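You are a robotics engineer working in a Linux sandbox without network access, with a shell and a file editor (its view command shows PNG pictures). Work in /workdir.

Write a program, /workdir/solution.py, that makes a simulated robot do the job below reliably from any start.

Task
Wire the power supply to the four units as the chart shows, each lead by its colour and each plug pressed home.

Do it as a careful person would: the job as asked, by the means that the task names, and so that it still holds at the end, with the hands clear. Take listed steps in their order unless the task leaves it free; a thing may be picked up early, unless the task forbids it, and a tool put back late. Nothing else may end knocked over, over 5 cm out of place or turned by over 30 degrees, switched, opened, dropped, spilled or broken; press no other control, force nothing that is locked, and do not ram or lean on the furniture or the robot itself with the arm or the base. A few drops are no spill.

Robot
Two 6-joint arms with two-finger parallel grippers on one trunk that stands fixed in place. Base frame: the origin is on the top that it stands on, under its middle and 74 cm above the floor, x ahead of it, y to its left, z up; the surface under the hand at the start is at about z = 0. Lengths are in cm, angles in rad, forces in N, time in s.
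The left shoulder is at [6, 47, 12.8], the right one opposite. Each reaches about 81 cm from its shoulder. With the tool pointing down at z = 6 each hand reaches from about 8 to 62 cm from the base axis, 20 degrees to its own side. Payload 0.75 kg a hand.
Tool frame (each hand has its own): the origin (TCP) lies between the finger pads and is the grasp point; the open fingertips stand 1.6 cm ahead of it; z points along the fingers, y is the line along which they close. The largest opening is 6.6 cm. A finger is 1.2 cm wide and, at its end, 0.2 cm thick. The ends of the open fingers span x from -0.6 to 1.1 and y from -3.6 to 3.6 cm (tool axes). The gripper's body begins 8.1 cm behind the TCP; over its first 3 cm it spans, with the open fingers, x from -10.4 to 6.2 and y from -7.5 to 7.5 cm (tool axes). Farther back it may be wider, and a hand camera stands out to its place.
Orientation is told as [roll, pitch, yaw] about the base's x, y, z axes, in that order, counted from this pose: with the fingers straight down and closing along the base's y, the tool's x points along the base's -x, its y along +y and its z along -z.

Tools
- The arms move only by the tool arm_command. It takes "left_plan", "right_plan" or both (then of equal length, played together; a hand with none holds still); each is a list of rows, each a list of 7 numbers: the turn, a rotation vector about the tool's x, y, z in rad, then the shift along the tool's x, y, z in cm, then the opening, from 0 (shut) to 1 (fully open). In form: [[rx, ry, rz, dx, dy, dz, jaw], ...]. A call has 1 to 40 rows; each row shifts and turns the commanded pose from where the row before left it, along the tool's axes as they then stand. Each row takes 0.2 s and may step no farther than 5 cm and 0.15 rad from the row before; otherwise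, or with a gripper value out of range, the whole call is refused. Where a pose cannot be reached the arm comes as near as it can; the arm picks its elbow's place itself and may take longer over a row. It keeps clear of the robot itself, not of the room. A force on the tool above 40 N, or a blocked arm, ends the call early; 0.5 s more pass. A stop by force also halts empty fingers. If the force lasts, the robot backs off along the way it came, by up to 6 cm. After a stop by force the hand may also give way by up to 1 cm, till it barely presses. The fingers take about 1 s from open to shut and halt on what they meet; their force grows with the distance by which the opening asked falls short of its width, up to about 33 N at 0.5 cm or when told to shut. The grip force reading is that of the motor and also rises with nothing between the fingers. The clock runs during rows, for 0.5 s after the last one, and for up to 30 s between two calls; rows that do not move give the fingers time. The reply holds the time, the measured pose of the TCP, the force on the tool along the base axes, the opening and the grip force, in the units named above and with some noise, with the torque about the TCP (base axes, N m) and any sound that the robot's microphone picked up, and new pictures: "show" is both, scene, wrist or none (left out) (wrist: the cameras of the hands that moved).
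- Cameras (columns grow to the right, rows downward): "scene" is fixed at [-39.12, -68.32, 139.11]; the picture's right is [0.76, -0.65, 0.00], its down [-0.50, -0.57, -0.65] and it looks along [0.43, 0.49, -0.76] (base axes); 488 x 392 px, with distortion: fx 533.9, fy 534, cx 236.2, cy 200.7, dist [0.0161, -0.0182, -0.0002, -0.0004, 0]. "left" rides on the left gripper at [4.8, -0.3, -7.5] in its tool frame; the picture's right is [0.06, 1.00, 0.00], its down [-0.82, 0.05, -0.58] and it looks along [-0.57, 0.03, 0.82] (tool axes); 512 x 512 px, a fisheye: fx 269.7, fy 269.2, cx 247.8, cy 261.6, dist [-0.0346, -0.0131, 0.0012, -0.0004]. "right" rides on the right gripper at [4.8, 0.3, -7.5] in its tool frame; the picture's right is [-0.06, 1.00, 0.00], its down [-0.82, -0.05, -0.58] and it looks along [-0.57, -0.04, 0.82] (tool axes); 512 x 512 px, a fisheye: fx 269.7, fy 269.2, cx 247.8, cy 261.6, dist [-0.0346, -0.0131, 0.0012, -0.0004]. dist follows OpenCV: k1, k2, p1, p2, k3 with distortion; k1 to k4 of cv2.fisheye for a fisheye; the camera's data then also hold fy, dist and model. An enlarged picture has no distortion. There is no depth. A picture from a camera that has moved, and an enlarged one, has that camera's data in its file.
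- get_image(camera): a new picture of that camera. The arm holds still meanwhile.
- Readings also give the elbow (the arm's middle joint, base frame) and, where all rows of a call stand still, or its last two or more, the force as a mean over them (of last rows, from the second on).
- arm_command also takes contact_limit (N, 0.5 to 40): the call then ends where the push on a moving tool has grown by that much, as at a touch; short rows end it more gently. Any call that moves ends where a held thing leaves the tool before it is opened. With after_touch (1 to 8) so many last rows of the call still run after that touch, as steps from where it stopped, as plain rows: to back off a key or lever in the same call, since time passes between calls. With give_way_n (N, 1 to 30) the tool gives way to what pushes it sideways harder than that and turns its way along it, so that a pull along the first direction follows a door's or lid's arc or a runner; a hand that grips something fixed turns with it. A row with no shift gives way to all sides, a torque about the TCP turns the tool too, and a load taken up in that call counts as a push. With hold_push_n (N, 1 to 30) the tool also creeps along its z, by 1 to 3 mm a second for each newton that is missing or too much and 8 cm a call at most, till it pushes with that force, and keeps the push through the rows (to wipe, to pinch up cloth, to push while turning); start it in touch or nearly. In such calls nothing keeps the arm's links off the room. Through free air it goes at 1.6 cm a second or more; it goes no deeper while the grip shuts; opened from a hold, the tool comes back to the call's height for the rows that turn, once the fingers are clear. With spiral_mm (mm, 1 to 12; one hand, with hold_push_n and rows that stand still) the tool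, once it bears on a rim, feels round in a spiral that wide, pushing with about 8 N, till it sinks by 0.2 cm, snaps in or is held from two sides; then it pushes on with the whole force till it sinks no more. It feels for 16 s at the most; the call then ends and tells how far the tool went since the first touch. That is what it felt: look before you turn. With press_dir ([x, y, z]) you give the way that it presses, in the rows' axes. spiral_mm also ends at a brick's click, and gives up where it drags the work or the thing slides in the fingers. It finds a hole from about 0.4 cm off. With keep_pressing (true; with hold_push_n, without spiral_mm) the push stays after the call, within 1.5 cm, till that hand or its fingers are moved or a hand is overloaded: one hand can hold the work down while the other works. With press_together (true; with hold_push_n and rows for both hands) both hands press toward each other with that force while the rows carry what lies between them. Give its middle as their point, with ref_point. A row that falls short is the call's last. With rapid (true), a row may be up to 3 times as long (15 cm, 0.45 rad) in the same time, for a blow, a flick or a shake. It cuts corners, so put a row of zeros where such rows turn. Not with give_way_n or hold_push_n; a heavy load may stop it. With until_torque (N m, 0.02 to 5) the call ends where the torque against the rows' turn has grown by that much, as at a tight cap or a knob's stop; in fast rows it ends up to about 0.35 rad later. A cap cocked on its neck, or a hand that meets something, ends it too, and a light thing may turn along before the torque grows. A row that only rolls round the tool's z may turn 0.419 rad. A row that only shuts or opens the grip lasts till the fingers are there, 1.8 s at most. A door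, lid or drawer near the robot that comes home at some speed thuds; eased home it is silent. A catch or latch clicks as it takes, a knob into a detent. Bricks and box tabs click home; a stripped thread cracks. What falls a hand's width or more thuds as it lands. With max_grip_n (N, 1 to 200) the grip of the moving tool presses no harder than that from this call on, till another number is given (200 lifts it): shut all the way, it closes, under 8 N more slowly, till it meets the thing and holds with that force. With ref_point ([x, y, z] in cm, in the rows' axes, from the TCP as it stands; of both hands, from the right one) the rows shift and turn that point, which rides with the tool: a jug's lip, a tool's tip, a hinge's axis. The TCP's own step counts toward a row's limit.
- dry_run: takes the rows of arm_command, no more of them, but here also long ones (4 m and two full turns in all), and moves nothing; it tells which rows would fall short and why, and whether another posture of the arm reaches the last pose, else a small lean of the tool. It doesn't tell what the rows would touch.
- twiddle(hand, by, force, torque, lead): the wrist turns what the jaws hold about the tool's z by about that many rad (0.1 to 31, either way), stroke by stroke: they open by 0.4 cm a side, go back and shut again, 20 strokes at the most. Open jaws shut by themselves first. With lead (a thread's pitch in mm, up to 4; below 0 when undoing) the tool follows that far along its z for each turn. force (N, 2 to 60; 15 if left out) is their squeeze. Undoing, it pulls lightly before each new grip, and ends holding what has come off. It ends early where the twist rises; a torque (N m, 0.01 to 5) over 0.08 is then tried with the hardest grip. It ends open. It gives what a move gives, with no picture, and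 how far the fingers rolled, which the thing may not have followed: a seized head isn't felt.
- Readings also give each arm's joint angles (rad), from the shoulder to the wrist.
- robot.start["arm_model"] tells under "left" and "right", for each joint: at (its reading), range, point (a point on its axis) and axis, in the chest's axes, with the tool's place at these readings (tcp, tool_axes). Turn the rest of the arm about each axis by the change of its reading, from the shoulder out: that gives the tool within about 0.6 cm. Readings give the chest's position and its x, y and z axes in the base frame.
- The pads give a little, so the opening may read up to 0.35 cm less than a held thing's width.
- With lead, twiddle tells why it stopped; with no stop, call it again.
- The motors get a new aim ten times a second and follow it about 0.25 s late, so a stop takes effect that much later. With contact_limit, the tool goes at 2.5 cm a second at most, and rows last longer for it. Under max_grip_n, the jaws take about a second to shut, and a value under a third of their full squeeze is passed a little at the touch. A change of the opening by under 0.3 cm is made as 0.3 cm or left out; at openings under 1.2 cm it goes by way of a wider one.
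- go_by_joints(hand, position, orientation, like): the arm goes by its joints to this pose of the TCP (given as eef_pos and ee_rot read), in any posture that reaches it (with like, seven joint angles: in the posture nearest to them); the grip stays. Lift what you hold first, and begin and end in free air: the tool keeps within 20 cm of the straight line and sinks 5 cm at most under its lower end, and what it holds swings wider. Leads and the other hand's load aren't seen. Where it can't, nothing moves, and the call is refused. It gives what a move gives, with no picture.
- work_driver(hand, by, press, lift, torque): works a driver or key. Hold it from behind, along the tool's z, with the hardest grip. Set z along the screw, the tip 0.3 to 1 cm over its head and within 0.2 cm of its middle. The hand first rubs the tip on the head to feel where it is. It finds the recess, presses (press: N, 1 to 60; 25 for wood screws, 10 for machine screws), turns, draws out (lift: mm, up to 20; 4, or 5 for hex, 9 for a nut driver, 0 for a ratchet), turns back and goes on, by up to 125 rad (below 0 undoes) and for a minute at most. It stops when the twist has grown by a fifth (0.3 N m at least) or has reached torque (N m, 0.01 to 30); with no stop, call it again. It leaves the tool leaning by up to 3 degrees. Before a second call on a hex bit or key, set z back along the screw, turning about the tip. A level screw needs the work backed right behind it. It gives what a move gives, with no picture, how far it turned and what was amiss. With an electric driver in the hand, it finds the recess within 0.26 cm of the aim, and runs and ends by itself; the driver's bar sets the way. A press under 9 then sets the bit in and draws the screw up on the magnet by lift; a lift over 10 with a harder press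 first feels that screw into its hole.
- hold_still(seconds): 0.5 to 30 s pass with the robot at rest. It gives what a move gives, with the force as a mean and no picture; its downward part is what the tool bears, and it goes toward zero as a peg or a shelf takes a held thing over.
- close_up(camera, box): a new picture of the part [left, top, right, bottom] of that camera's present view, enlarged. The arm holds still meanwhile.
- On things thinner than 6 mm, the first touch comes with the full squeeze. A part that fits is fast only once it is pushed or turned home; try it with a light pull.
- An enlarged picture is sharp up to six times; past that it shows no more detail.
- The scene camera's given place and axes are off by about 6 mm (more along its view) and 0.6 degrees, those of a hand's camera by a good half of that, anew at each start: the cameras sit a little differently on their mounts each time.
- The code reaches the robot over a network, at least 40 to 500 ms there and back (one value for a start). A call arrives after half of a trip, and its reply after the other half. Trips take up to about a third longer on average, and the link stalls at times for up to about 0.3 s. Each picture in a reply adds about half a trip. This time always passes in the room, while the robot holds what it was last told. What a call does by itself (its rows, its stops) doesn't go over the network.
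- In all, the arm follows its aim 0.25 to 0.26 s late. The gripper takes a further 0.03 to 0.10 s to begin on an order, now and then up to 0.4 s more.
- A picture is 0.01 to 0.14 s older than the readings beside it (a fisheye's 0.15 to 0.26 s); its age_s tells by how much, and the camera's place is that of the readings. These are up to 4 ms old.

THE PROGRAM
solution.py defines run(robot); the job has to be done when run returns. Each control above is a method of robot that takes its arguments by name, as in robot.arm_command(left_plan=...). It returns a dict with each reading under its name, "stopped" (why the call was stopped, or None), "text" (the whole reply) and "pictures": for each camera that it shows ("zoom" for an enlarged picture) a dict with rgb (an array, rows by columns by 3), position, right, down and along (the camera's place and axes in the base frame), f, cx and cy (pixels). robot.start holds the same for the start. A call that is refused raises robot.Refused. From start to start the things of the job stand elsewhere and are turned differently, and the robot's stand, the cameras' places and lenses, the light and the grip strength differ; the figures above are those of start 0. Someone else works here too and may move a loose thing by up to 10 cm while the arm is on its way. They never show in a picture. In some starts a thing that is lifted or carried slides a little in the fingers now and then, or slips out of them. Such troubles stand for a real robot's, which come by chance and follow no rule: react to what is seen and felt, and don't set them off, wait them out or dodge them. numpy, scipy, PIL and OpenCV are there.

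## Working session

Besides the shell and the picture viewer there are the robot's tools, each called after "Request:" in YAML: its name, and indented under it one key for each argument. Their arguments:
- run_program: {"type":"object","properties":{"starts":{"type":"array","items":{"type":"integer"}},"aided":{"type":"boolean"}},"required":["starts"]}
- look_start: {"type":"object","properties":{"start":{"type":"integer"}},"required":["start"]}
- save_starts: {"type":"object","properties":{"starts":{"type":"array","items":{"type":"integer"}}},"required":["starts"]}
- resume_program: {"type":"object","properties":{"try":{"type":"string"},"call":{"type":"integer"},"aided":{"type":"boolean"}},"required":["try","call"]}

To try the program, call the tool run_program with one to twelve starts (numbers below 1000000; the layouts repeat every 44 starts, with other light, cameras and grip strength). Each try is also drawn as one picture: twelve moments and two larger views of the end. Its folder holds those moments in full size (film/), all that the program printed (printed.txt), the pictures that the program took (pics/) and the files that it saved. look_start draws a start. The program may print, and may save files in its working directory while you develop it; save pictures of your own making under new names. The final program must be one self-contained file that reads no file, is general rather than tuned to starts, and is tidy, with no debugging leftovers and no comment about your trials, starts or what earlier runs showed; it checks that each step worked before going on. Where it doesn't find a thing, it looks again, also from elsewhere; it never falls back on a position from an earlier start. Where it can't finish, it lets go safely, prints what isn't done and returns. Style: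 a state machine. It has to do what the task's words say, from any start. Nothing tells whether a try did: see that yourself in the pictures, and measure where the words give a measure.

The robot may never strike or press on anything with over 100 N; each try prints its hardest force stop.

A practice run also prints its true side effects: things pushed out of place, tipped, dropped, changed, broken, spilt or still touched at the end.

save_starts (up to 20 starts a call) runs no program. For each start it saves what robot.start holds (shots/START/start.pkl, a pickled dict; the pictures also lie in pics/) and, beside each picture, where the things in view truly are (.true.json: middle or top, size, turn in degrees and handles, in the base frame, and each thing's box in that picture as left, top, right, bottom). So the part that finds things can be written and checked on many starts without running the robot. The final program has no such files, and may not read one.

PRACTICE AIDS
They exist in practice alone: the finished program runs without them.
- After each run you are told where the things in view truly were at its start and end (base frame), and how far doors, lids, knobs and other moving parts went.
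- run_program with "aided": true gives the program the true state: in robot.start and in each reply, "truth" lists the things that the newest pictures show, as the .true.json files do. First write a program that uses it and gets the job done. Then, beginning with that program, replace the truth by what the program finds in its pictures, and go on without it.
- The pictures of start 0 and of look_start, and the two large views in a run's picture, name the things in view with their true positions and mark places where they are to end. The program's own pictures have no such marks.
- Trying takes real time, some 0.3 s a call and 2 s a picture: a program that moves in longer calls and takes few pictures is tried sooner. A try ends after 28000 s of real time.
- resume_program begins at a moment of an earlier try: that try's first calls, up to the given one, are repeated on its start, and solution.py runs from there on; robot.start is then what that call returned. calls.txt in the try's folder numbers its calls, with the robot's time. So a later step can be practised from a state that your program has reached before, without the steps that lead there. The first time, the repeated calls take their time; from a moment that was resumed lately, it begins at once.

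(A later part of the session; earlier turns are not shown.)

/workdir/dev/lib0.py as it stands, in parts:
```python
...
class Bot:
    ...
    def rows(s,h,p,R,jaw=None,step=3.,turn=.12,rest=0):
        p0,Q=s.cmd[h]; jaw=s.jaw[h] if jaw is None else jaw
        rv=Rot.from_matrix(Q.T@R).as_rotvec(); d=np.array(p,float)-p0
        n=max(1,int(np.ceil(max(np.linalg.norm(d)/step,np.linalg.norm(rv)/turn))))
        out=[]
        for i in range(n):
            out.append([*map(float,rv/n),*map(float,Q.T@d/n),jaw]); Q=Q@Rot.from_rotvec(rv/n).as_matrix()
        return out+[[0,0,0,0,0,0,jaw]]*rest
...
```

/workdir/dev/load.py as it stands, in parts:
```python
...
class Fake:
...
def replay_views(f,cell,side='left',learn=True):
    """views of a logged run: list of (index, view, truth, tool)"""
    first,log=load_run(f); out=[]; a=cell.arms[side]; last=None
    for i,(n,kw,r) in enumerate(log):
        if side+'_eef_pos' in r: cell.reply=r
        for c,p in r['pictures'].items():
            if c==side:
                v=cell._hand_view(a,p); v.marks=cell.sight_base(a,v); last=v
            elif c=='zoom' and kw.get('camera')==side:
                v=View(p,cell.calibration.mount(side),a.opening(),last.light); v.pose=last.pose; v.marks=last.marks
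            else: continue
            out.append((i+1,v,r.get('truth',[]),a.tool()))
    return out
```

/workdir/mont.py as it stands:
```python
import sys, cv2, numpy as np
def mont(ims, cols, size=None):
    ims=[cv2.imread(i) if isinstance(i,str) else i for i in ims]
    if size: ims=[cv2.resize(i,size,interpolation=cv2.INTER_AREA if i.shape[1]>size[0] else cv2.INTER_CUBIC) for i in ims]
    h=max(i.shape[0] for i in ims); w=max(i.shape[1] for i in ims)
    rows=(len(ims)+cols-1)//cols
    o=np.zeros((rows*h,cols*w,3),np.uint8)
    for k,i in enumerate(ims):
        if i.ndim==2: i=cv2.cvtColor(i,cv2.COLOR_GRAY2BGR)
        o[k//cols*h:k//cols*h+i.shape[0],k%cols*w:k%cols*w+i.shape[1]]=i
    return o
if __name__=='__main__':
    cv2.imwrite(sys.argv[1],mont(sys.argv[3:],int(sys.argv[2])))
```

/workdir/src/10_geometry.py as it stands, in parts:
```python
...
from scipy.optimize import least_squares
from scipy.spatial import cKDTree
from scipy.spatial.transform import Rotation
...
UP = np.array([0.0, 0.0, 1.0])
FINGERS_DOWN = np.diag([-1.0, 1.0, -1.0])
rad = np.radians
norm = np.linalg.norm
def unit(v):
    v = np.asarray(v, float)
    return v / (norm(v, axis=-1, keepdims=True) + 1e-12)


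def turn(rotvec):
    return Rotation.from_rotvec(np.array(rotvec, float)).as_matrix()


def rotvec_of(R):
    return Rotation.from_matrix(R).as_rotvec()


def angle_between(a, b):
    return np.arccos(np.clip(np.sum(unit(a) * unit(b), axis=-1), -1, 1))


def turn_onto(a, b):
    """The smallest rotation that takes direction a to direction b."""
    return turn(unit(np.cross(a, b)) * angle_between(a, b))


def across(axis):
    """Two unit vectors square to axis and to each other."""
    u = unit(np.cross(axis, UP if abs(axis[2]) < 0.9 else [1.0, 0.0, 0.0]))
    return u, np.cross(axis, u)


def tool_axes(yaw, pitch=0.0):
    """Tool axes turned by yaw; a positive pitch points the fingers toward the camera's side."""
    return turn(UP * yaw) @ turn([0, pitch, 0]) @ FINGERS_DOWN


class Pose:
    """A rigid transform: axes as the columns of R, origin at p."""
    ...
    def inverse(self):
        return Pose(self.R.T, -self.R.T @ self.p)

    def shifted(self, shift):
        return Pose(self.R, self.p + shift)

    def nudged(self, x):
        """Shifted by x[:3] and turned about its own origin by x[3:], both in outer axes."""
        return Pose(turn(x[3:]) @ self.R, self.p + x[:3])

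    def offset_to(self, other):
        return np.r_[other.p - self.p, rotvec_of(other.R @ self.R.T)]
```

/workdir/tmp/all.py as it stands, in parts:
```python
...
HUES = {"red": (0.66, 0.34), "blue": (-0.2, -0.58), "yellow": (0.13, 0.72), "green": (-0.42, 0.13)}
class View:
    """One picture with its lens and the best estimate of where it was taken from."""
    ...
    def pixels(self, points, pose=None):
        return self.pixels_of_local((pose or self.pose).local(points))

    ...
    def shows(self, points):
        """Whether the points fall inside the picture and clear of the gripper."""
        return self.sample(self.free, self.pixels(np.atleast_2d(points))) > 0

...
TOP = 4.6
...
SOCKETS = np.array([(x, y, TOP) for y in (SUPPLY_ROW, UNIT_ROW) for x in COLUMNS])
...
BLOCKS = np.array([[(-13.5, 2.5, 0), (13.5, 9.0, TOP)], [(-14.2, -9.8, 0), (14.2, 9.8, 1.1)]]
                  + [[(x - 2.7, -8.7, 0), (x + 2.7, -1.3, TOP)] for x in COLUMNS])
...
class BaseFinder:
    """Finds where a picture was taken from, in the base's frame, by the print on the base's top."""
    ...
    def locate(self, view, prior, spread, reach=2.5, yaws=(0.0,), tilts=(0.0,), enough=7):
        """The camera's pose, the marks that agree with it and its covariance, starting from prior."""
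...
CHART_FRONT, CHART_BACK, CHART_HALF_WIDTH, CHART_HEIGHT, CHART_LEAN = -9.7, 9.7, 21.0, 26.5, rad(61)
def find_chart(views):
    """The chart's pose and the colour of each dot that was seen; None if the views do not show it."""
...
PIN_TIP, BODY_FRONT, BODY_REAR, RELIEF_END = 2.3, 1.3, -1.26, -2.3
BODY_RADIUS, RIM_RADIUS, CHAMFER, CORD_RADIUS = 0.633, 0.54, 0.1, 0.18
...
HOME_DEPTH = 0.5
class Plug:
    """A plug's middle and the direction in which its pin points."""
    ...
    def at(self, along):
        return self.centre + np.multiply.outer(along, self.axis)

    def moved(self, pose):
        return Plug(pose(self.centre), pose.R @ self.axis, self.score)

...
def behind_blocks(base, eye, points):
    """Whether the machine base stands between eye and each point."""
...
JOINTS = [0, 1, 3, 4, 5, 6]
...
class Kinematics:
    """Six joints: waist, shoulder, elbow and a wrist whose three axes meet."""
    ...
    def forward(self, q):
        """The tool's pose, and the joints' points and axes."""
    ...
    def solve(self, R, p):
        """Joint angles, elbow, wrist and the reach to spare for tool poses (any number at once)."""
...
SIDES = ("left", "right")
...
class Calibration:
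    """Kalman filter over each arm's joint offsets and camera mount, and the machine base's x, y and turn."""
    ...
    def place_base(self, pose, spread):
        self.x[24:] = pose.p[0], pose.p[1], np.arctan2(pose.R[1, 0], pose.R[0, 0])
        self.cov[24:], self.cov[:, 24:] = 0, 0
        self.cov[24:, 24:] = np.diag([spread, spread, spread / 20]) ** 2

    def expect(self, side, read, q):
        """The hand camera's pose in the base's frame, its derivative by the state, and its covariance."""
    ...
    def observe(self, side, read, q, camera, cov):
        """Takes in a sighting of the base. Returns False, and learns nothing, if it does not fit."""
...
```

View /workdir/tmp/m.png

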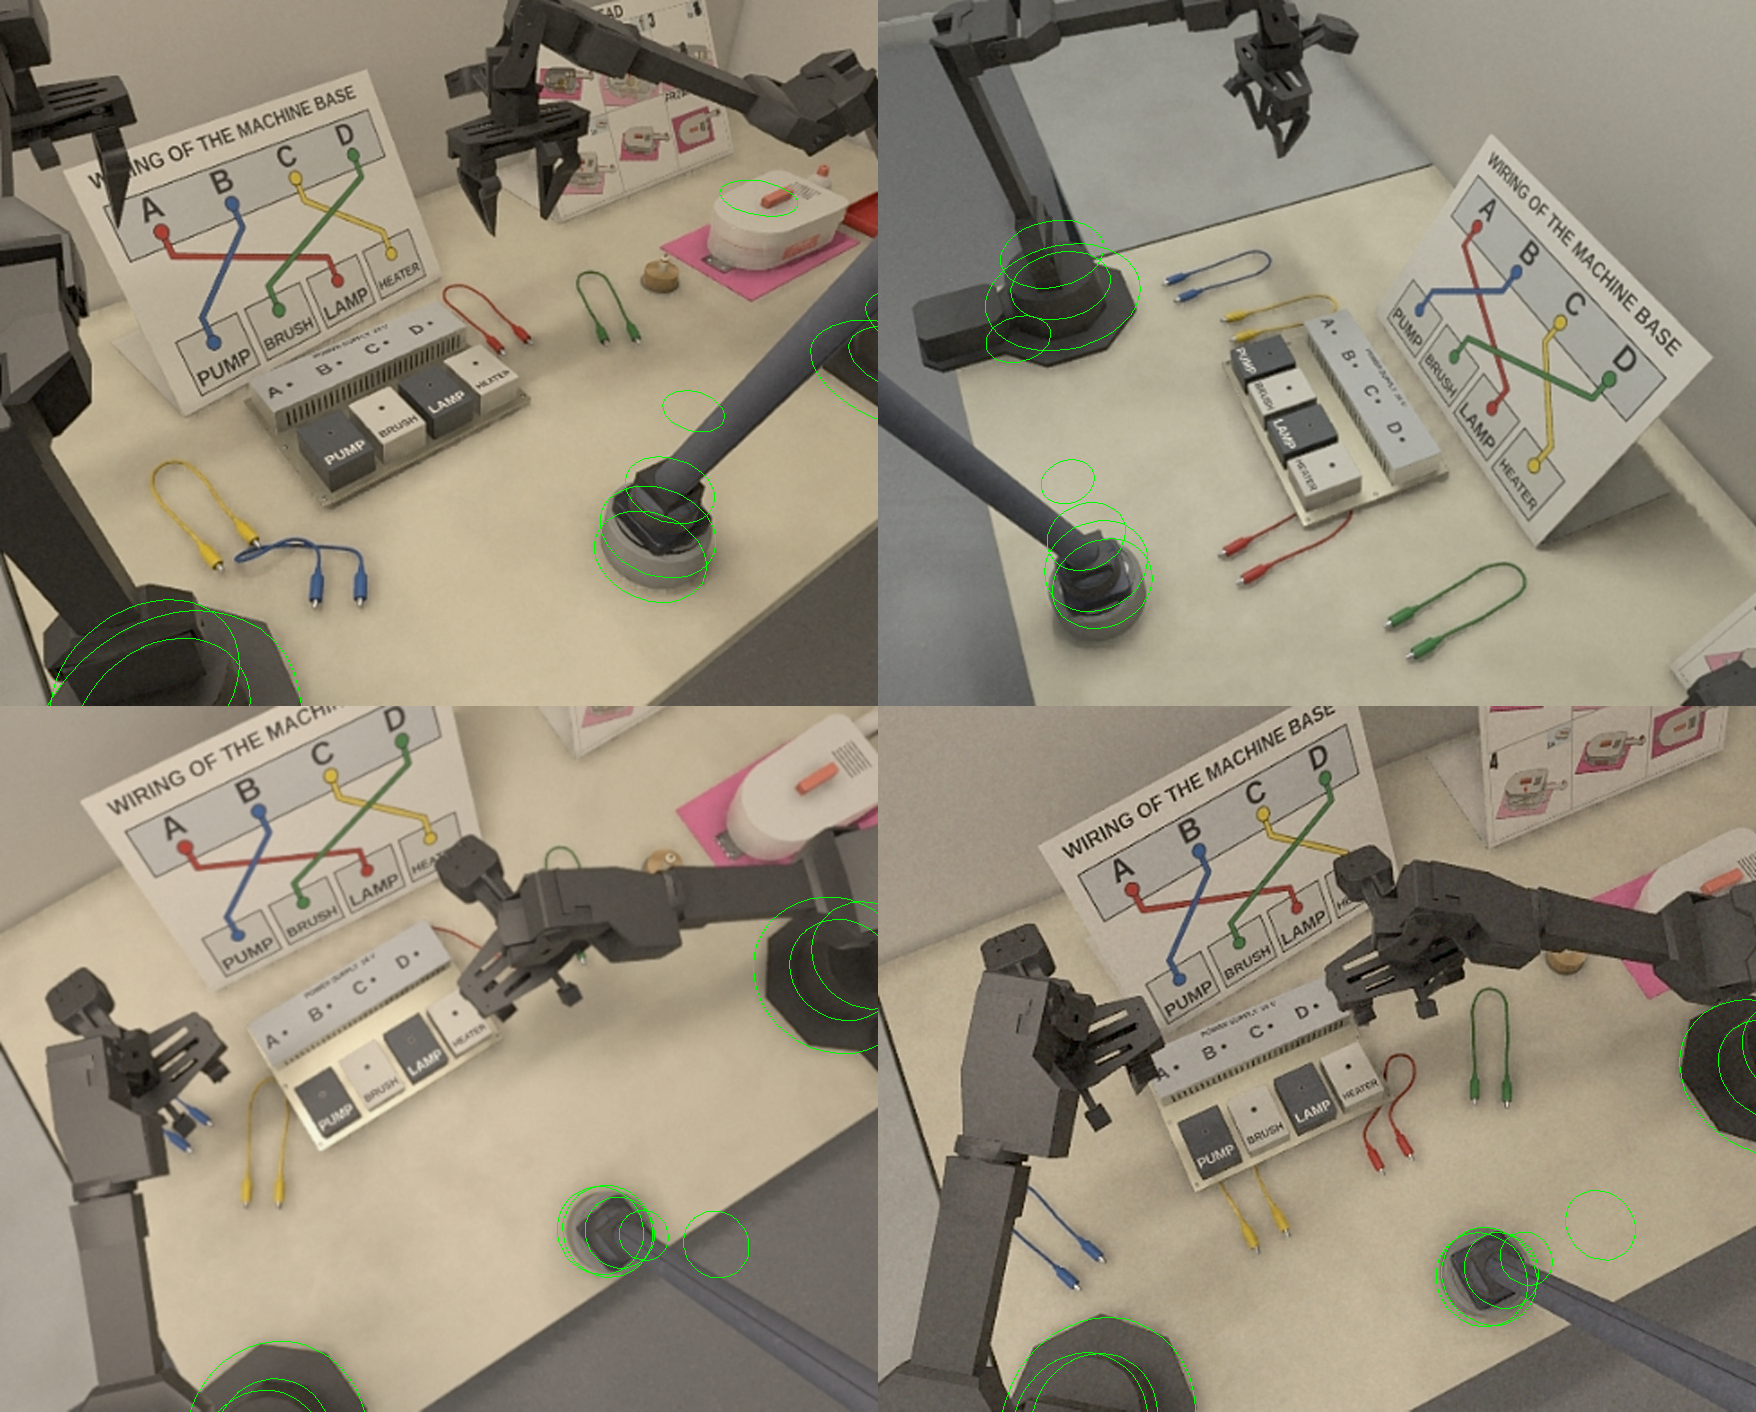

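View /workdir/tmp/m2.png

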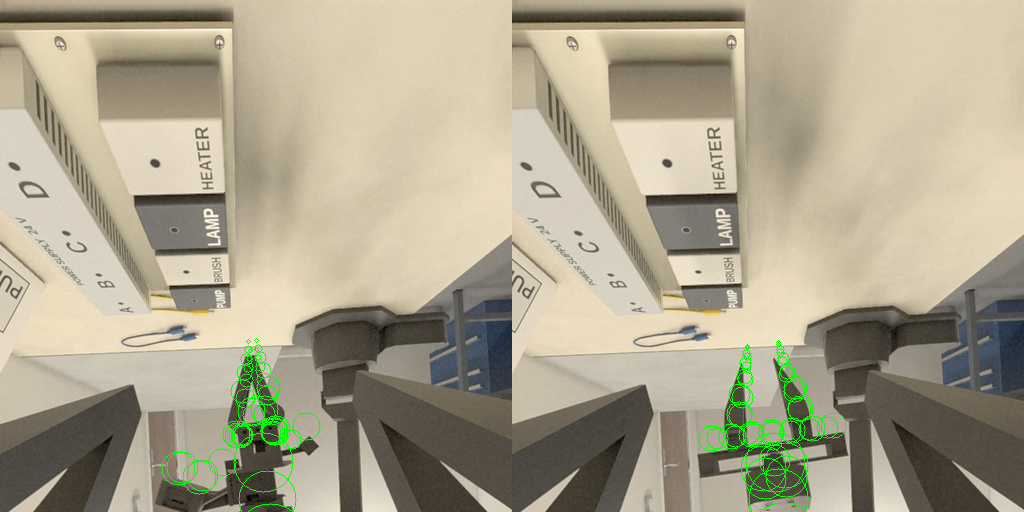

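```bash
cd /workdir; cat > src/60_room.py <<'EOF'


# ---------------------------------------------------------------- what the hand must keep clear of

# Balls that fill the hand: x, y, z in tool axes and radius. A finger's y counts from its pad.
FINGER_BALLS = np.array([(x, y, z, r) for xs, y, z, r in (
    ((-0.3, 0.45), 0.05, 1.3, 0.3), ((-0.45, 0.6), 0.2, 0.45, 0.45), ((-0.7, 0.7), 0.35, -0.6, 0.65),
    ((-1.0, 0.9), 0.65, -2.0, 0.9), ((-1.4, 1.2), 1.3, -3.9, 1.25), ((-0.7, 0.6), 1.6, -6.0, 1.4)) for x in xs])
HAND_BALLS = np.array([(x, y, -8.25, 1.35) for x in (-2.2, 1.4) for y in np.linspace(-6.3, 6.3, 7)]
                      + [(x, y, z, 1.9) for x, z in ((-9.0, -11.3), (-7.0, -12.6), (-9.2, -13.0)) for y in (-0.8, 0.8)]
                      + [(4.9, 0, -8.0, 1.45), (3.3, 0, -9.2, 1.1), (-4.5, 0, -11.0, 1.6)]
                      + [(0, 0, -11.5, 3.3), (0, 0, -15.5, 3.3), (0, 0, -20.0, 4.0)])
FOREARM_RADIUS = 4.0
CORD_LENGTH = 27.0


def hand_balls(opening, held=None):
    balls = [(FINGER_BALLS + [0, opening / 2, 0, 0]) * [1, side, 1, 1] for side in (1, -1)] + [HAND_BALLS]
    if held is not None:
        balls.append(np.c_[held.at(np.array([-1.8, -0.7, 0.7, 2.0])), [0.4, 0.65, 0.65, 0.3]])
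    return np.vstack(balls)


def beyond(excess):
    """Distance to a solid, from how far a point lies beyond each of its faces."""
    return norm(np.maximum(excess, 0), axis=-1) + np.minimum(excess.max(axis=-1), 0)


def cord_between(first, second):
    """The likely run of a cord from one plug to the other."""
    t = np.linspace(0, 1, 19)[:, None]
    a, b = first.at(RELIEF_END), second.at(RELIEF_END)
    for swell in np.arange(2.0, 20.0):
        run = (1 - t) ** 2 * (a * (1 + 2 * t) - 3 * t * swell * first.axis) \
            + t ** 2 * (b * (3 - 2 * t) - 3 * (1 - t) * swell * second.axis)
        if norm(np.diff(run, axis=0), axis=1).sum() > CORD_LENGTH:
            break
    return np.maximum(run, [-np.inf, -np.inf, CORD_RADIUS])


class Room:
    """The machine base, the chart, the robot's own stands and the leads, as far as they are known."""

    def __init__(self, calibration):
        self.calibration, self.chart = calibration, None
        self.seated = {}
        self.loose = {colour: [] for colour in HUES}
        self.stands = [(0.0, 0.0, 5.7, 10.5), (-1.0, 0.0, 3.2, 40.0)]
        for kinematics in calibration.kinematics.values():
            self.stands += [(*kinematics.shoulder[:2], 11.0, 1.2), (*kinematics.shoulder[:2], 7.5, 17.0)]

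    def socket(self, number):
        return self.calibration.base()(SOCKETS[number])

    def home(self, number):
        """A plug as it sits when it is pressed home in that socket."""
        return Plug(self.socket(number) + (PIN_TIP - HOME_DEPTH) * UP, -UP)

    def plugs(self, colour):
        return [self.home(number) for number, own in self.seated.items() if own == colour] + self.loose[colour]

    def cords(self, colours=HUES):
        pairs = [self.plugs(colour) for colour in colours]
        return [cord_between(*pair) for pair in pairs if len(pair) == 2]

    def to_base(self, points):
        local = self.calibration.base().local(points)[..., None, :]
        return beyond(np.maximum(BLOCKS[:, 0] - local, local - BLOCKS[:, 1])).min(axis=-1)

    def to_chart(self, points):
        if self.chart is None:
            return np.full(np.shape(points)[:-1], np.inf)
        x, y, z = np.moveaxis(self.chart.local(points), -1, 0)
        face = np.maximum(z * np.cos(CHART_LEAN) - (y - CHART_FRONT) * np.sin(CHART_LEAN), z - CHART_HEIGHT)
        return beyond(np.stack([np.abs(x) - CHART_HALF_WIDTH, face], axis=-1))

    def distance(self, points, but=None):
        """From the points to the nearest hard thing other than the table and the plug at the place but."""
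        points = np.asarray(points, float)
        nearest = np.minimum(self.to_base(points), self.to_chart(points))
        for x, y, radius, height in self.stands:
            excess = np.stack([norm(points[..., :2] - [x, y], axis=-1) - radius, points[..., 2] - height], axis=-1)
            nearest = np.minimum(nearest, beyond(excess))
        for plug in itertools.chain(*map(self.plugs, HUES)):
            if but is None or norm(plug.centre - but) > 1.1:
                along = np.clip((points - plug.centre) @ plug.axis, -1.7, 1.3)
                nearest = np.minimum(nearest, norm(points - plug.at(along), axis=-1) - BODY_RADIUS)
        return nearest
EOF
cat > src/65_planner.py <<'EOF'


# ---------------------------------------------------------------- planning for one arm

# A grasp's angle lies between the fingers and the plug's pin, which then points to the camera's side.
SEATING_ANGLES = rad([28, 36, 44, 52, 58, 64])
CARRYING_ANGLES = rad([40, 52, 70, 90, 105, -70, -90, -105])
FINGERTIP, PINCH_OPENING, APPROACH = 1.6, 2.6, 7.0
TETHER = 20.0
Grasp = namedtuple("Grasp", "cost pose angle")


def stacked(poses):
    return np.array([pose.R for pose in poses]), np.array([pose.p for pose in poses])


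def grasp_pose(plug, closing, angle):
    """The tool round the plug, closing about along the given line, as deep as the table lets the fingers go."""
    y = unit(closing - (closing @ plug.axis) * plug.axis)
    if abs(plug.axis[2]) < 0.6 and abs(y[2]) < 0.2:
        level = unit(np.cross(UP, plug.axis))
        y = level * np.sign(level @ y)
    z = np.cos(angle) * plug.axis + np.sin(angle) * np.cross(plug.axis, y)
    R = np.column_stack([np.cross(y, z), y, z])
    middle = plug.at(-0.15)
    lowest = middle[2] + min(-0.6 * R[2, 0], 0.8 * R[2, 0]) - abs(y[2]) * PINCH_OPENING / 2
    depth = np.clip((lowest + 0.1) / max(-z[2], 0.1), 0.0, 0.55)
    return Pose(R, middle - (FINGERTIP - depth) * z)


def seating_pose(held, plug, turned):
    """The tool's pose, near the axes turned, that puts the held plug (tool frame) where plug is."""
    R = turn_onto(turned @ held.axis, plug.axis) @ turned
    return Pose(R, plug.centre - R @ held.centre)


class Planner:
    """Rates tool poses and ways between them for one arm; the lower a cost the better, inf is impossible."""

    def __init__(self, room, kinematics):
        self.room, self.kinematics = room, kinematics

    def strain(self, R, p):
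        q, _, _, spare = self.kinematics.solve(R, p)
        to_limit = np.minimum(q - self.kinematics.low, self.kinematics.high - q).min(axis=-1)
        slack = np.stack([(spare - 1.2) / 6, (to_limit - 0.08) / 0.3, (q[..., 4] - 0.2) / 0.4])
        return np.where(slack.min(axis=0) > 0, np.sum(np.clip(1 - slack, 0, 1) ** 2, axis=0), np.inf)

    def _balls(self, R, p, opening, held):
        balls = hand_balls(opening, held)
        _, elbow, wrist, _ = self.kinematics.solve(R, p)
        forearm = wrist[:, None] + np.array([0.2, 0.4, 0.6, 0.8])[:, None] * (elbow - wrist)[:, None]
        centres = np.concatenate([p[:, None] + np.einsum("nij,bj->nbi", R, balls[:, :3]), forearm], axis=1)
        return centres, np.r_[balls[:, 3], [FOREARM_RADIUS] * 4]

    def clearance(self, R, p, opening, held=None, but=None):
        """How far the hand stays from hard things; the fingers' ends alone may reach the table."""
        centres, radii = self._balls(R, p, opening, held)
        above = centres[..., 2] + np.where(radii < 1.0, 1.0, 0.0)
        return (np.minimum(self.room.distance(centres, but), above) - radii).min(axis=1)

    def brushing(self, R, p, opening, cords):
        """Roughly how many cm of the cords the hand would push aside."""
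        raised = np.concatenate([cord[cord[:, 2] > 1.5] for cord in cords] + [np.zeros((0, 3))])
        if not len(raised):
            return np.zeros(len(p))
        centres, radii = self._balls(R, p, opening, None)
        gaps = (cdist(centres.reshape(-1, 3), raised).reshape(len(p), -1, len(raised)) - radii[:, None]).min(axis=1)
        return np.clip(1 - gaps / 2, 0, 1.5).sum(axis=1)

    def cost(self, poses, opening=PINCH_OPENING, cords=(), but=None, room=0.25):
        R, p = poses if isinstance(poses, tuple) else stacked(poses)
        total = self.strain(R, p)
        able = np.isfinite(total)
        if able.any():
            spare = self.clearance(R[able], p[able], opening, but=but) - room
            total[able] += np.where(spare > 0, 1 / (0.3 + np.clip(spare, 0, 3)), np.inf) \
                + 0.15 * self.brushing(R[able], p[able], opening, cords)
        return total

    def grasp_costs(self, poses, but=None):
        R, p = stacked(poses)
        cords = self.room.cords()
        return self.cost((R, p), cords=cords, but=but) + 0.3 * sum(
            self.cost((R, p + shift), cords=cords, but=but) for shift in (-APPROACH * R[..., 2], 5 * UP))

    def grasps(self, plug, angles):
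        """The best grasp of the plug at each of the angles that has one."""
        level, other = across(plug.axis)
        closings = [np.cos(a) * level + np.sin(a) * other for a in np.arange(24) * np.pi / 12]
        found = []
        for angle in angles:
            poses = [grasp_pose(plug, closing, angle) for closing in closings]
            R, p = stacked(poses)
            depth = FINGERTIP - np.sum((plug.centre - p) * R[..., 2], axis=1)
            lowest = p[:, 2] + FINGERTIP * R[:, 2, 2] - np.abs(R[:, 2, 1]) * PINCH_OPENING / 2
            usable = (lowest > -0.2) & (depth > -0.1) & (R[:, 2, 2] < -0.35)
            costs = np.where(usable, self.grasp_costs(poses, plug.centre) + 2 * np.abs(R[:, 2, 1]), np.inf)
            if np.isfinite(costs.min()):
                found.append(Grasp(costs.min(), poses[costs.argmin()], angle))
        return found

    def seatings(self, number, held, partner=None):
        """Costs and tool poses, all round the socket, with the held plug pressed home."""
        home = self.room.home(number)
        poses = [seating_pose(held, home, turn(UP * yaw) @ turn_onto(held.axis, -UP))
                 for yaw in np.arange(36) * np.pi / 18]
        R, p = stacked(poses)
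        cords = self.room.cords() + ([] if partner is None else [cord_between(home, self.room.home(partner))])
        costs = self.cost((R, p), cords=cords, but=home.centre) + 0.3 * sum(
            self.cost((R, p + shift), cords=cords, but=home.centre) for shift in (7.5 * UP, 2 * UP - 4 * R[..., 2]))
        return costs, poses

    def _leg(self, start, end, style):
        """Tool poses from start to end: straight, by the joints, or straight but turned as by the joints."""
        q0, q1 = (self.kinematics.solve(pose.R, pose.p)[0] for pose in (start, end))
        offset = start.offset_to(end)
        count = int(max(norm(offset[:3]) / 3, norm(offset[3:]) / 0.13,
                        0 if style == "straight" else np.abs(q1 - q0).max() / 0.13)) + 1
        shares = np.arange(1, count + 1) / count
        if style == "straight":
            return [start.nudged(offset * share) for share in shares]
        swung = [self.kinematics.forward(q0 + (q1 - q0) * share)[0] for share in shares[:-1]] + [end]
        if style == "joints":
            return swung
        return [Pose(pose.R, start.p + offset[:3] * share) for pose, share in zip(swung, shares)]

    def route(self, start, goal, opening, held=None, anchor=None, heights=(0, 13, 18, 24, 30, 36)):
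        """Tool poses from start to goal, crossing at one of the heights; None if there is no way."""
        def raised(pose, height):
            return pose.shifted(UP * max(0.0, height - pose.p[2]))

        ends = self.clearance(*stacked([start, goal]), opening, held)
        cords, best, least = self.room.cords(), None, np.inf
        for height, style, early in itertools.product(heights, ("straight", "turned", "joints"), (False, True)):
            first, last = raised(start, height), raised(goal, height)
            if early:
                if height < start.p[2] + 8:
                    continue
                first, clear = Pose(goal.R, first.p), start.shifted(5 * UP)
                poses = self._leg(start, clear, "straight") + self._leg(clear, first, style) \
                    + self._leg(first, last, "straight")
            else:
                poses = self._leg(start, first, "straight") + self._leg(first, last, style)
            poses = [start] + poses + self._leg(last, goal, "straight")
            R, p = stacked(poses)
            q, _, _, spare = self.kinematics.solve(R, p)
            if (spare[1:].min() < 0.8 or q[1:, 4].min() < 0.12 or np.abs(np.diff(q, axis=0)).max() > 0.45
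                    or np.any(q[1:] < self.kinematics.low + 0.05) or np.any(q[1:] > self.kinematics.high - 0.05)):
                continue
            needed = np.minimum(2.0, np.minimum(ends[0] + 0.15 * norm(p - start.p, axis=1),
                                                ends[1] + 0.15 * norm(p - goal.p, axis=1)) - 0.4)
            gaps = self.clearance(R, p, opening, held)
            if np.any(gaps < needed):
                continue
            cost = 0.1 * len(poses) + np.clip(4 - gaps, 0, 4).sum() * 0.1 \
                + 0.25 * self.brushing(R, p, opening, cords).sum()
            if anchor is not None:
                stretch = norm(p + R @ held.at(RELIEF_END) - anchor, axis=1)
                if stretch.max() > max(TETHER + 3, stretch[0] + 0.5):
                    continue
                cost += np.clip(stretch - TETHER + 1, 0, None).sum()
            if cost < least:
                best, least = poses[1:], cost
        return best

    def viewpoints(self, start, target, distance, mount, taken=()):
        """Tool poses that show target from that far, unlike the sight lines taken; the handiest first."""
        sight = np.array([-np.sin(rad(18)), 0.0, np.cos(rad(18))])
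        R = np.array([tool_axes(yaw, pitch) for yaw in np.arange(12) * np.pi / 6 for pitch in rad([42, 20, 0, -20])])
        eyes = target - distance * R @ sight
        p = eyes - R @ mount.p
        now = self.kinematics.solve(start.R, start.p)[0]
        costs = self.cost((R, p), FULL_OPENING, self.room.cords() * 4, room=2.0) \
            + 0.4 * np.abs(self.kinematics.solve(R, p)[0] - now).max(axis=1) + 0.02 * norm(p - start.p, axis=1) \
            + 3 * np.array([behind_blocks(self.room.calibration.base(), eye, target) for eye in eyes])
        for line in taken:
            costs += 6 * np.clip(1 - angle_between(target - eyes, line) / rad(35), 0, 1)
        return [Pose(R[k], p[k]) for k in np.argsort(costs) if np.isfinite(costs[k])]
EOF
sed -i 's/^from scipy.spatial import cKDTree/from scipy.spatial.distance import cdist/' src/10_geometry.py
cat > src/70_arm.py <<'EOF'


# ---------------------------------------------------------------- moving an arm

FULL_OPENING = 6.6


class Setback(Exception):
    """A step did not come off as planned."""


def reading_of(reply, side):
    R = Rotation.from_euler("xyz", reply[side + "_ee_rot"]).as_matrix() @ FINGERS_DOWN
    return Pose(R, reply[side + "_eef_pos"])


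def row_between(start, end, jaw):
    step = start.inverse() @ end
    return [float(value) for value in (*rotvec_of(step.R), *step.p, jaw)]


class Arm:
    """Moves one arm to true poses. aim is the commanded pose, which the soft joints trail."""

    def __init__(self, cell, side):
        self.cell, self.side = cell, side
        self.kinematics = cell.calibration.kinematics[side]
        self.planner = Planner(cell.room, self.kinematics)
        self.aim, self.aim_is_sure = self.reading(), True
        self.jaw = min(1.0, self.opening() / FULL_OPENING)
        self.held = None

    def reading(self):
        return reading_of(self.cell.reply, self.side)

    def joints(self):
        return np.array(self.cell.reply[self.side + "_joint angles"])[JOINTS]

    def opening(self):
        return self.cell.reply[self.side + "_opening"]

    def push(self):
        """The upward force on the tool, friction included."""
        return self.cell.reply[self.side + "_contact_force"][2]

    def tool(self):
        return self.cell.calibration.tool(self.side, self.reading(), self.joints())

    def plug(self):
        return self.held.moved(self.tool())

    def _aim_for(self, pose):
        q = self.kinematics.solve(pose.R, pose.p)[0] - self.cell.calibration.offsets(self.side)
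        return self.kinematics.forward(q)[0]

    def _command(self, rows, **options):
        self.cell.reply = self.cell.robot.arm_command(**{self.side + "_plan": rows}, **options)
        self.jaw = rows[-1][6]
        if self.cell.reply["stopped"] or "out of reach" in self.cell.reply["text"]:
            self.aim, self.aim_is_sure = self.reading(), False
            raise Setback(f"the {self.side} arm was stopped")

    def _follow(self, aims, opening=None, stride=4.0, rest=0):
        """Commands the aims in turn, in rows of at most stride that ease in and out."""
        jaw = self.jaw if opening is None else opening / FULL_OPENING
        aims = [self.aim] + aims
        offsets = np.array([a.offset_to(b) for a, b in zip(aims, aims[1:])])
        lengths = np.maximum(norm(offsets[:, :3], axis=1) / stride, norm(offsets[:, 3:], axis=1) / 0.14) + 1e-6
        marks = np.r_[0, np.cumsum(lengths)]
        pace = np.ones(int(marks[-1]) + 1) if marks[-1] < 2 else np.r_[0.5, np.ones(int(marks[-1])), 0.5]
        steps = [self.aim]
        for mark in np.cumsum(pace) / pace.sum() * marks[-1]:
            k = min(np.searchsorted(marks, mark) - 1, len(lengths) - 1)
            steps.append(aims[k].nudged(offsets[k] * (mark - marks[k]) / lengths[k]))
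        steps += [steps[-1]] * rest
        for first in range(0, len(steps) - 1, 40):
            part = steps[first:first + 41]
            self.aim = part[-1]
            self._command([row_between(a, b, jaw) for a, b in zip(part, part[1:])])

    def nudge(self, shift, spin=(0, 0, 0), opening=None, stride=1.0):
        """Shifts and turns the commanded pose (base axes)."""
        self._follow([self.aim.nudged(np.r_[shift, spin])], opening, stride)

    def steer(self, pose, gain=1.0, stride=1.5):
        """Moves the commanded pose by what the tool still lacks of pose."""
        offset = gain * self.tool().offset_to(pose)
        self.nudge(offset[:3], offset[3:], stride=stride)

    def glide(self, pose, opening=None, stride=3.0, rest=0):
        """Goes straight to pose, without regard to the room."""
        self._follow([self._aim_for(pose)], opening, stride, rest)

    def travel(self, pose, opening=None, stride=4.0, rest=0, **limits):
        """Goes to pose by a free way."""
        self._regain_aim()
        width = self.opening() if opening is None else max(opening, self.opening())
        way = self.planner.route(self.tool(), pose, width, self.held, **limits)
        if way is None:
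            raise Setback(f"the {self.side} arm has no free way")
        self._follow([self._aim_for(step) for step in way], opening, stride, rest)
        if norm(self.tool().p - pose.p) > 4:
            raise Setback(f"the {self.side} arm fell short")

    def grip(self, opening):
        self._command([[0.0] * 6 + [opening / FULL_OPENING]])

    def feel(self, force, width):
        """Presses down with that force, feeling round for the hole in a spiral of that width (mm)."""
        try:
            self._command([[0.0] * 6 + [self.jaw]] * 3, hold_push_n=force, spiral_mm=width,
                          press_dir=(-UP @ self.tool().R).tolist())
        except Setback:
            pass
        self.aim, self.aim_is_sure = self.reading(), False

    def _regain_aim(self):
        """Names the commanded pose outright where a stop has reset it or the wrist has flipped over."""
        read = self.reading()
        q = self.kinematics.solve(read.R, read.p)[0]
        if self.aim_is_sure and np.abs(q - self.joints()).max() < 0.5:
            return
        try:
            self.cell.reply = self.cell.robot.go_by_joints(
                hand=self.side, position=read.p.tolist(), like=np.insert(q, 2, 0.0).tolist(),
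                orientation=Rotation.from_matrix(read.R @ FINGERS_DOWN).as_euler("xyz").tolist())
            self.aim, self.aim_is_sure = read, True
        except self.cell.robot.Refused:
            pass
EOF
cat > src/75_cell.py <<'EOF'


# ---------------------------------------------------------------- the robot and what it sees

class Cell:
    """The two arms, their cameras, the running calibration and the room."""

    def __init__(self, robot):
        self.robot, self.reply = robot, robot.start
        start = robot.start
        chest = Pose(Rotation.from_matrix(np.array(start["chest axes"]).T).as_matrix(), start["chest position"])
        kinematics = {side: Kinematics(start["arm_model"][side], chest) for side in SIDES}
        mounts = {side: reading_of(start, side).inverse() @ View(start["pictures"][side]).pose for side in SIDES}
        self.calibration = Calibration(kinematics, mounts)
        self.room = Room(self.calibration)
        self.arms = {side: Arm(self, side) for side in SIDES}
        self.finder = BaseFinder()

    def _hand_view(self, arm, picture, light=None):
        mount = self.calibration.mount(arm.side)
        view = View(picture, mount, arm.opening(), light)
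        view.pose = arm.tool() @ mount
        return view

    def picture(self, arm):
        return self._hand_view(arm, self.robot.get_image(camera=arm.side)["pictures"][arm.side])

    def look(self, arm):
        """A new picture from the arm's camera, placed by the base where that shows in it."""
        view = self.picture(arm)
        view.marks = self._sight_base(arm, view)
        if not view.marks and self._marks_due(view) >= 12 and self.seek_base(arm, view, 13.0, 30):
            view.marks = self._sight_base(arm, view)
        return view

    def _marks_due(self, view):
        marks = self.calibration.base()(np.c_[self.finder.marks[:, :2], np.full(len(self.finder.marks), TOP)])
        distance = norm(marks - view.pose.p, axis=1)
        return np.sum(view.shows(marks) & (distance < 36) & (view.pose.p[2] - TOP > 0.3 * distance))

    def _sight_base(self, arm, view):
        """Corrects the calibration and the view's pose by the base's print; returns how many marks agree."""
        calibration, read, q = self.calibration, arm.reading(), arm.joints()
        expected, _, cov = calibration.expect(arm.side, read, q)
        spread = 2 * np.sqrt(np.diag(cov)) + np.r_[[0.2] * 3, rad([0.5] * 3)]
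        unsure = spread[3:].max() > rad(2.5)
        camera, marks, cov = self.finder.locate(view, expected, spread, reach=4.0 if unsure else 1.5,
                                                yaws=rad([-6, -3, 0, 3, 6] if unsure else [0]),
                                                tilts=rad([-3, 0, 3] if unsure else [0]))
        if len(marks) < (7 if unsure else 4):
            return 0
        if not calibration.observe(arm.side, read, q, camera, cov):
            if len(marks) < 8:
                return 0
            calibration.place_base(calibration.base(), 1.5)
            if not calibration.observe(arm.side, read, q, camera, cov):
                return 0
        view.pose = calibration.base() @ camera
        return len(marks)

    def seek_base(self, arm, view, reach, swing):
        """Searches the view for the base within reach and swing (degrees) of where it was thought to be."""
        prior = self.calibration.base().inverse() @ view.pose
        camera, marks, _ = self.finder.locate(view, prior, np.r_[[2.0] * 3, rad([4] * 3)], reach, enough=12,
                                              yaws=rad(np.arange(-swing, swing + 1, 3)), tilts=rad([-3, 0, 3]))
        if len(marks) < 10:
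            return False
        base = view.pose @ camera.inverse()
        self.calibration.place_base(Pose(base.R, base(UP * TOP)), 3.0)
        return True

    def close_up(self, arm, view, point, radius):
        """An enlarged picture of what lies within radius of point; the arm has not moved since view."""
        half = np.clip(view.focal[0] * radius / norm(point - view.pose.p), 42, 110)
        middle = np.clip(view.pixels(point), half, view.size - 1 - half)
        box = [int(value) for value in (*(middle - half), *(middle + half))]
        zoom = self._hand_view(arm, self.robot.close_up(camera=arm.side, box=box)["pictures"]["zoom"], view.light)
        zoom.pose, zoom.marks = view.pose, view.marks
        return zoom

    def visit(self, arm, target, distance, taken=()):
        """Looks at target from a handy place whose line of sight differs from those taken; None if there is none."""
        poses = arm.planner.viewpoints(arm.tool(), target, distance, self.calibration.mount(arm.side), taken)
        for pose in poses[:4]:
            if arm.planner.route(arm.tool(), pose, FULL_OPENING) is not None:
                arm.travel(pose, FULL_OPENING)
                return self.look(arm)
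        return None
EOF
sed -i 's/cell.sight_base/cell._sight_base/g' dev/*.py
cat > dev/t_seek.py <<'EOF'
exec(open('/workdir/dev/load.py').read())
for i in range(20):
    st=pickle.load(open(f'shots/{i}/start.pkl','rb')); tr=json.load(open(f'shots/{i}/pics/000_scene.true.json'))
    tr=tr if isinstance(tr,list) else tr['things']
    tb=[t for t in tr if t['name']=='machine base']; tc=[t for t in tr if t['name']=='wiring chart']
    cell=Cell(Fake(st)); a=cell.arms['left']; cal=cell.calibration
    cal.place_base(Pose(turn(-UP*np.pi/2),[32,5,0]),3)
    v=cell._hand_view(a,st['pictures']['left']); t=time.time(); ok=cell.seek_base(a,v,25,24); t1=time.time()-t
    n=cell._sight_base(a,v) if ok else 0
    ch=find_chart([v])
    print(i,a.reading().p,cell.arms['right'].reading().p,ok,n,round(t1,1),cal.x[24:26],np.degrees(cal.x[26]).round(),tb and (tb[0]['centre'],tb[0]['yaw']),ch and (ch[0].p,ch[1]),tc and tc[0]['centre'])
EOF
python dev/t_seek.py
```

```text
0 [35.19 30.75 27.98] [28.91 -0.92 22.72] True 27 1.9 [30.91 13.91] -95.0 ([32.8, 13.7, 2.3], -90.0) None [59.2, 21.9, 13.3]
1 [34.   41.14 32.02] [28.9  -0.88 22.77] True 28 1.7 [31.77 13.38] -84.0 ([31.2, 13.8, 2.3], -84.0) None [55.0, 17.6, 13.3]
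2 [31.06 28.   29.42] [35.11 -3.94 22.69] True 17 1.5 [36.99 12.5 ] -90.0 ([36.9, 12.3, 2.3], -92.0) None [61.5, 1.6, 13.3]
3 [40.77 35.84 22.83] [35.03 -4.57 22.67] True 20 1.7 [36.1  12.69] -92.0 ([37.1, 12.5, 2.3], -90.0) None [60.5, 19.7, 13.3]
4 [37.73 34.44 25.36] [28.89 -0.94 22.75] True 25 1.4 [32.74  9.87] -93.0 ([32.9, 11.1, 2.3], -92.0) None [56.0, 6.9, 13.3]
5 [37.67 41.38 25.62] [ 39.53 -47.1   20.28] True 16 1.6 [32.52 14.13] -92.0 [] None []
6 [31.38 47.2  31.4 ] [ 39.52 -46.88  20.29] True 28 1.8 [32.69 20.46] -86.0 [] None []
7 [27.03 32.   34.89] [ 39.54 -47.07  20.3 ] True 24 1.4 [27.88 19.23] -90.0 [] None []
8 [28.6  30.59 28.91] [28.89 -0.58 22.71] True 28 1.8 [26.3  13.77] -82.0 ([25.7, 13.4, 2.3], -84.0) None [50.2, 20.5, 13.3]
9 [32.72 36.42 33.48] [ 39.54 -46.91  20.38] True 24 2.0 [36.49 15.12] -92.0 [] None []
10 [31.17 27.89 29.36] [35.11 -3.45 22.97] True 23 1.9 [34.18 14.3 ] -88.0 ([33.9, 13.8, 2.3], -90.0) None [58.4, 11.7, 13.3]
11 [29.28 19.88 30.8 ] [28.77 -1.85 22.71] True 27 1.9 [29.28  8.38] -88.0 ([29.4, 8.3, 2.3], -92.0) None [55.3, 3.1, 13.3]
12 [38.7  38.28 26.71] [28.82 -1.09 22.77] True 19 1.6 [28.36 14.26] -92.0 ([30.0, 14.6, 2.3], -90.0) None [52.6, 4.1, 13.3]
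13 [40.77 28.71 22.9 ] [28.17 -6.14 25.56] True 26 1.7 [38.62  6.53] -96.0 ([38.7, 7.4, 2.3], -96.0) None [62.5, -1.1, 13.3]
14 [34.91 22.94 25.18] [28.27 -6.05 27.88] True 24 1.8 [32.74  9.01] -96.0 ([33.8, 9.7, 2.3], -96.0) None [60.5, -0.1, 13.3]
15 [35.47 33.74 28.59] [34.63 -6.49 22.66] True 25 1.7 [34.99 10.84] -94.0 ([34.9, 10.4, 2.3], -95.0) None [59.6, 0.1, 13.3]
16 [31.07 27.94 30.56] [34.9  -5.49 22.74] True 19 1.7 [36.69  9.97] -100.0 ([38.5, 11.0, 2.3], -96.0) None [61.0, -5.4, 13.3]
17 [28.99 30.23 31.18] [28.84 -1.34 22.72] True 22 1.7 [32.82 12.81] -92.0 ([34.0, 12.7, 2.3], -91.0) None [58.4, 4.4, 13.3]
18 [31.52 27.53 30.41] [28.85 -0.89 22.71] True 27 1.7 [26.88 11.62] -87.0 ([27.4, 11.8, 2.3], -88.0) None [53.6, 5.3, 13.3]
19 [39.56 42.32 29.1 ] [35.03 -4.07 22.66] True 25 1.7 [37.03 13.29] -86.0 ([36.8, 13.5, 2.3], -88.0) None [62.8, 8.9, 13.3]
```

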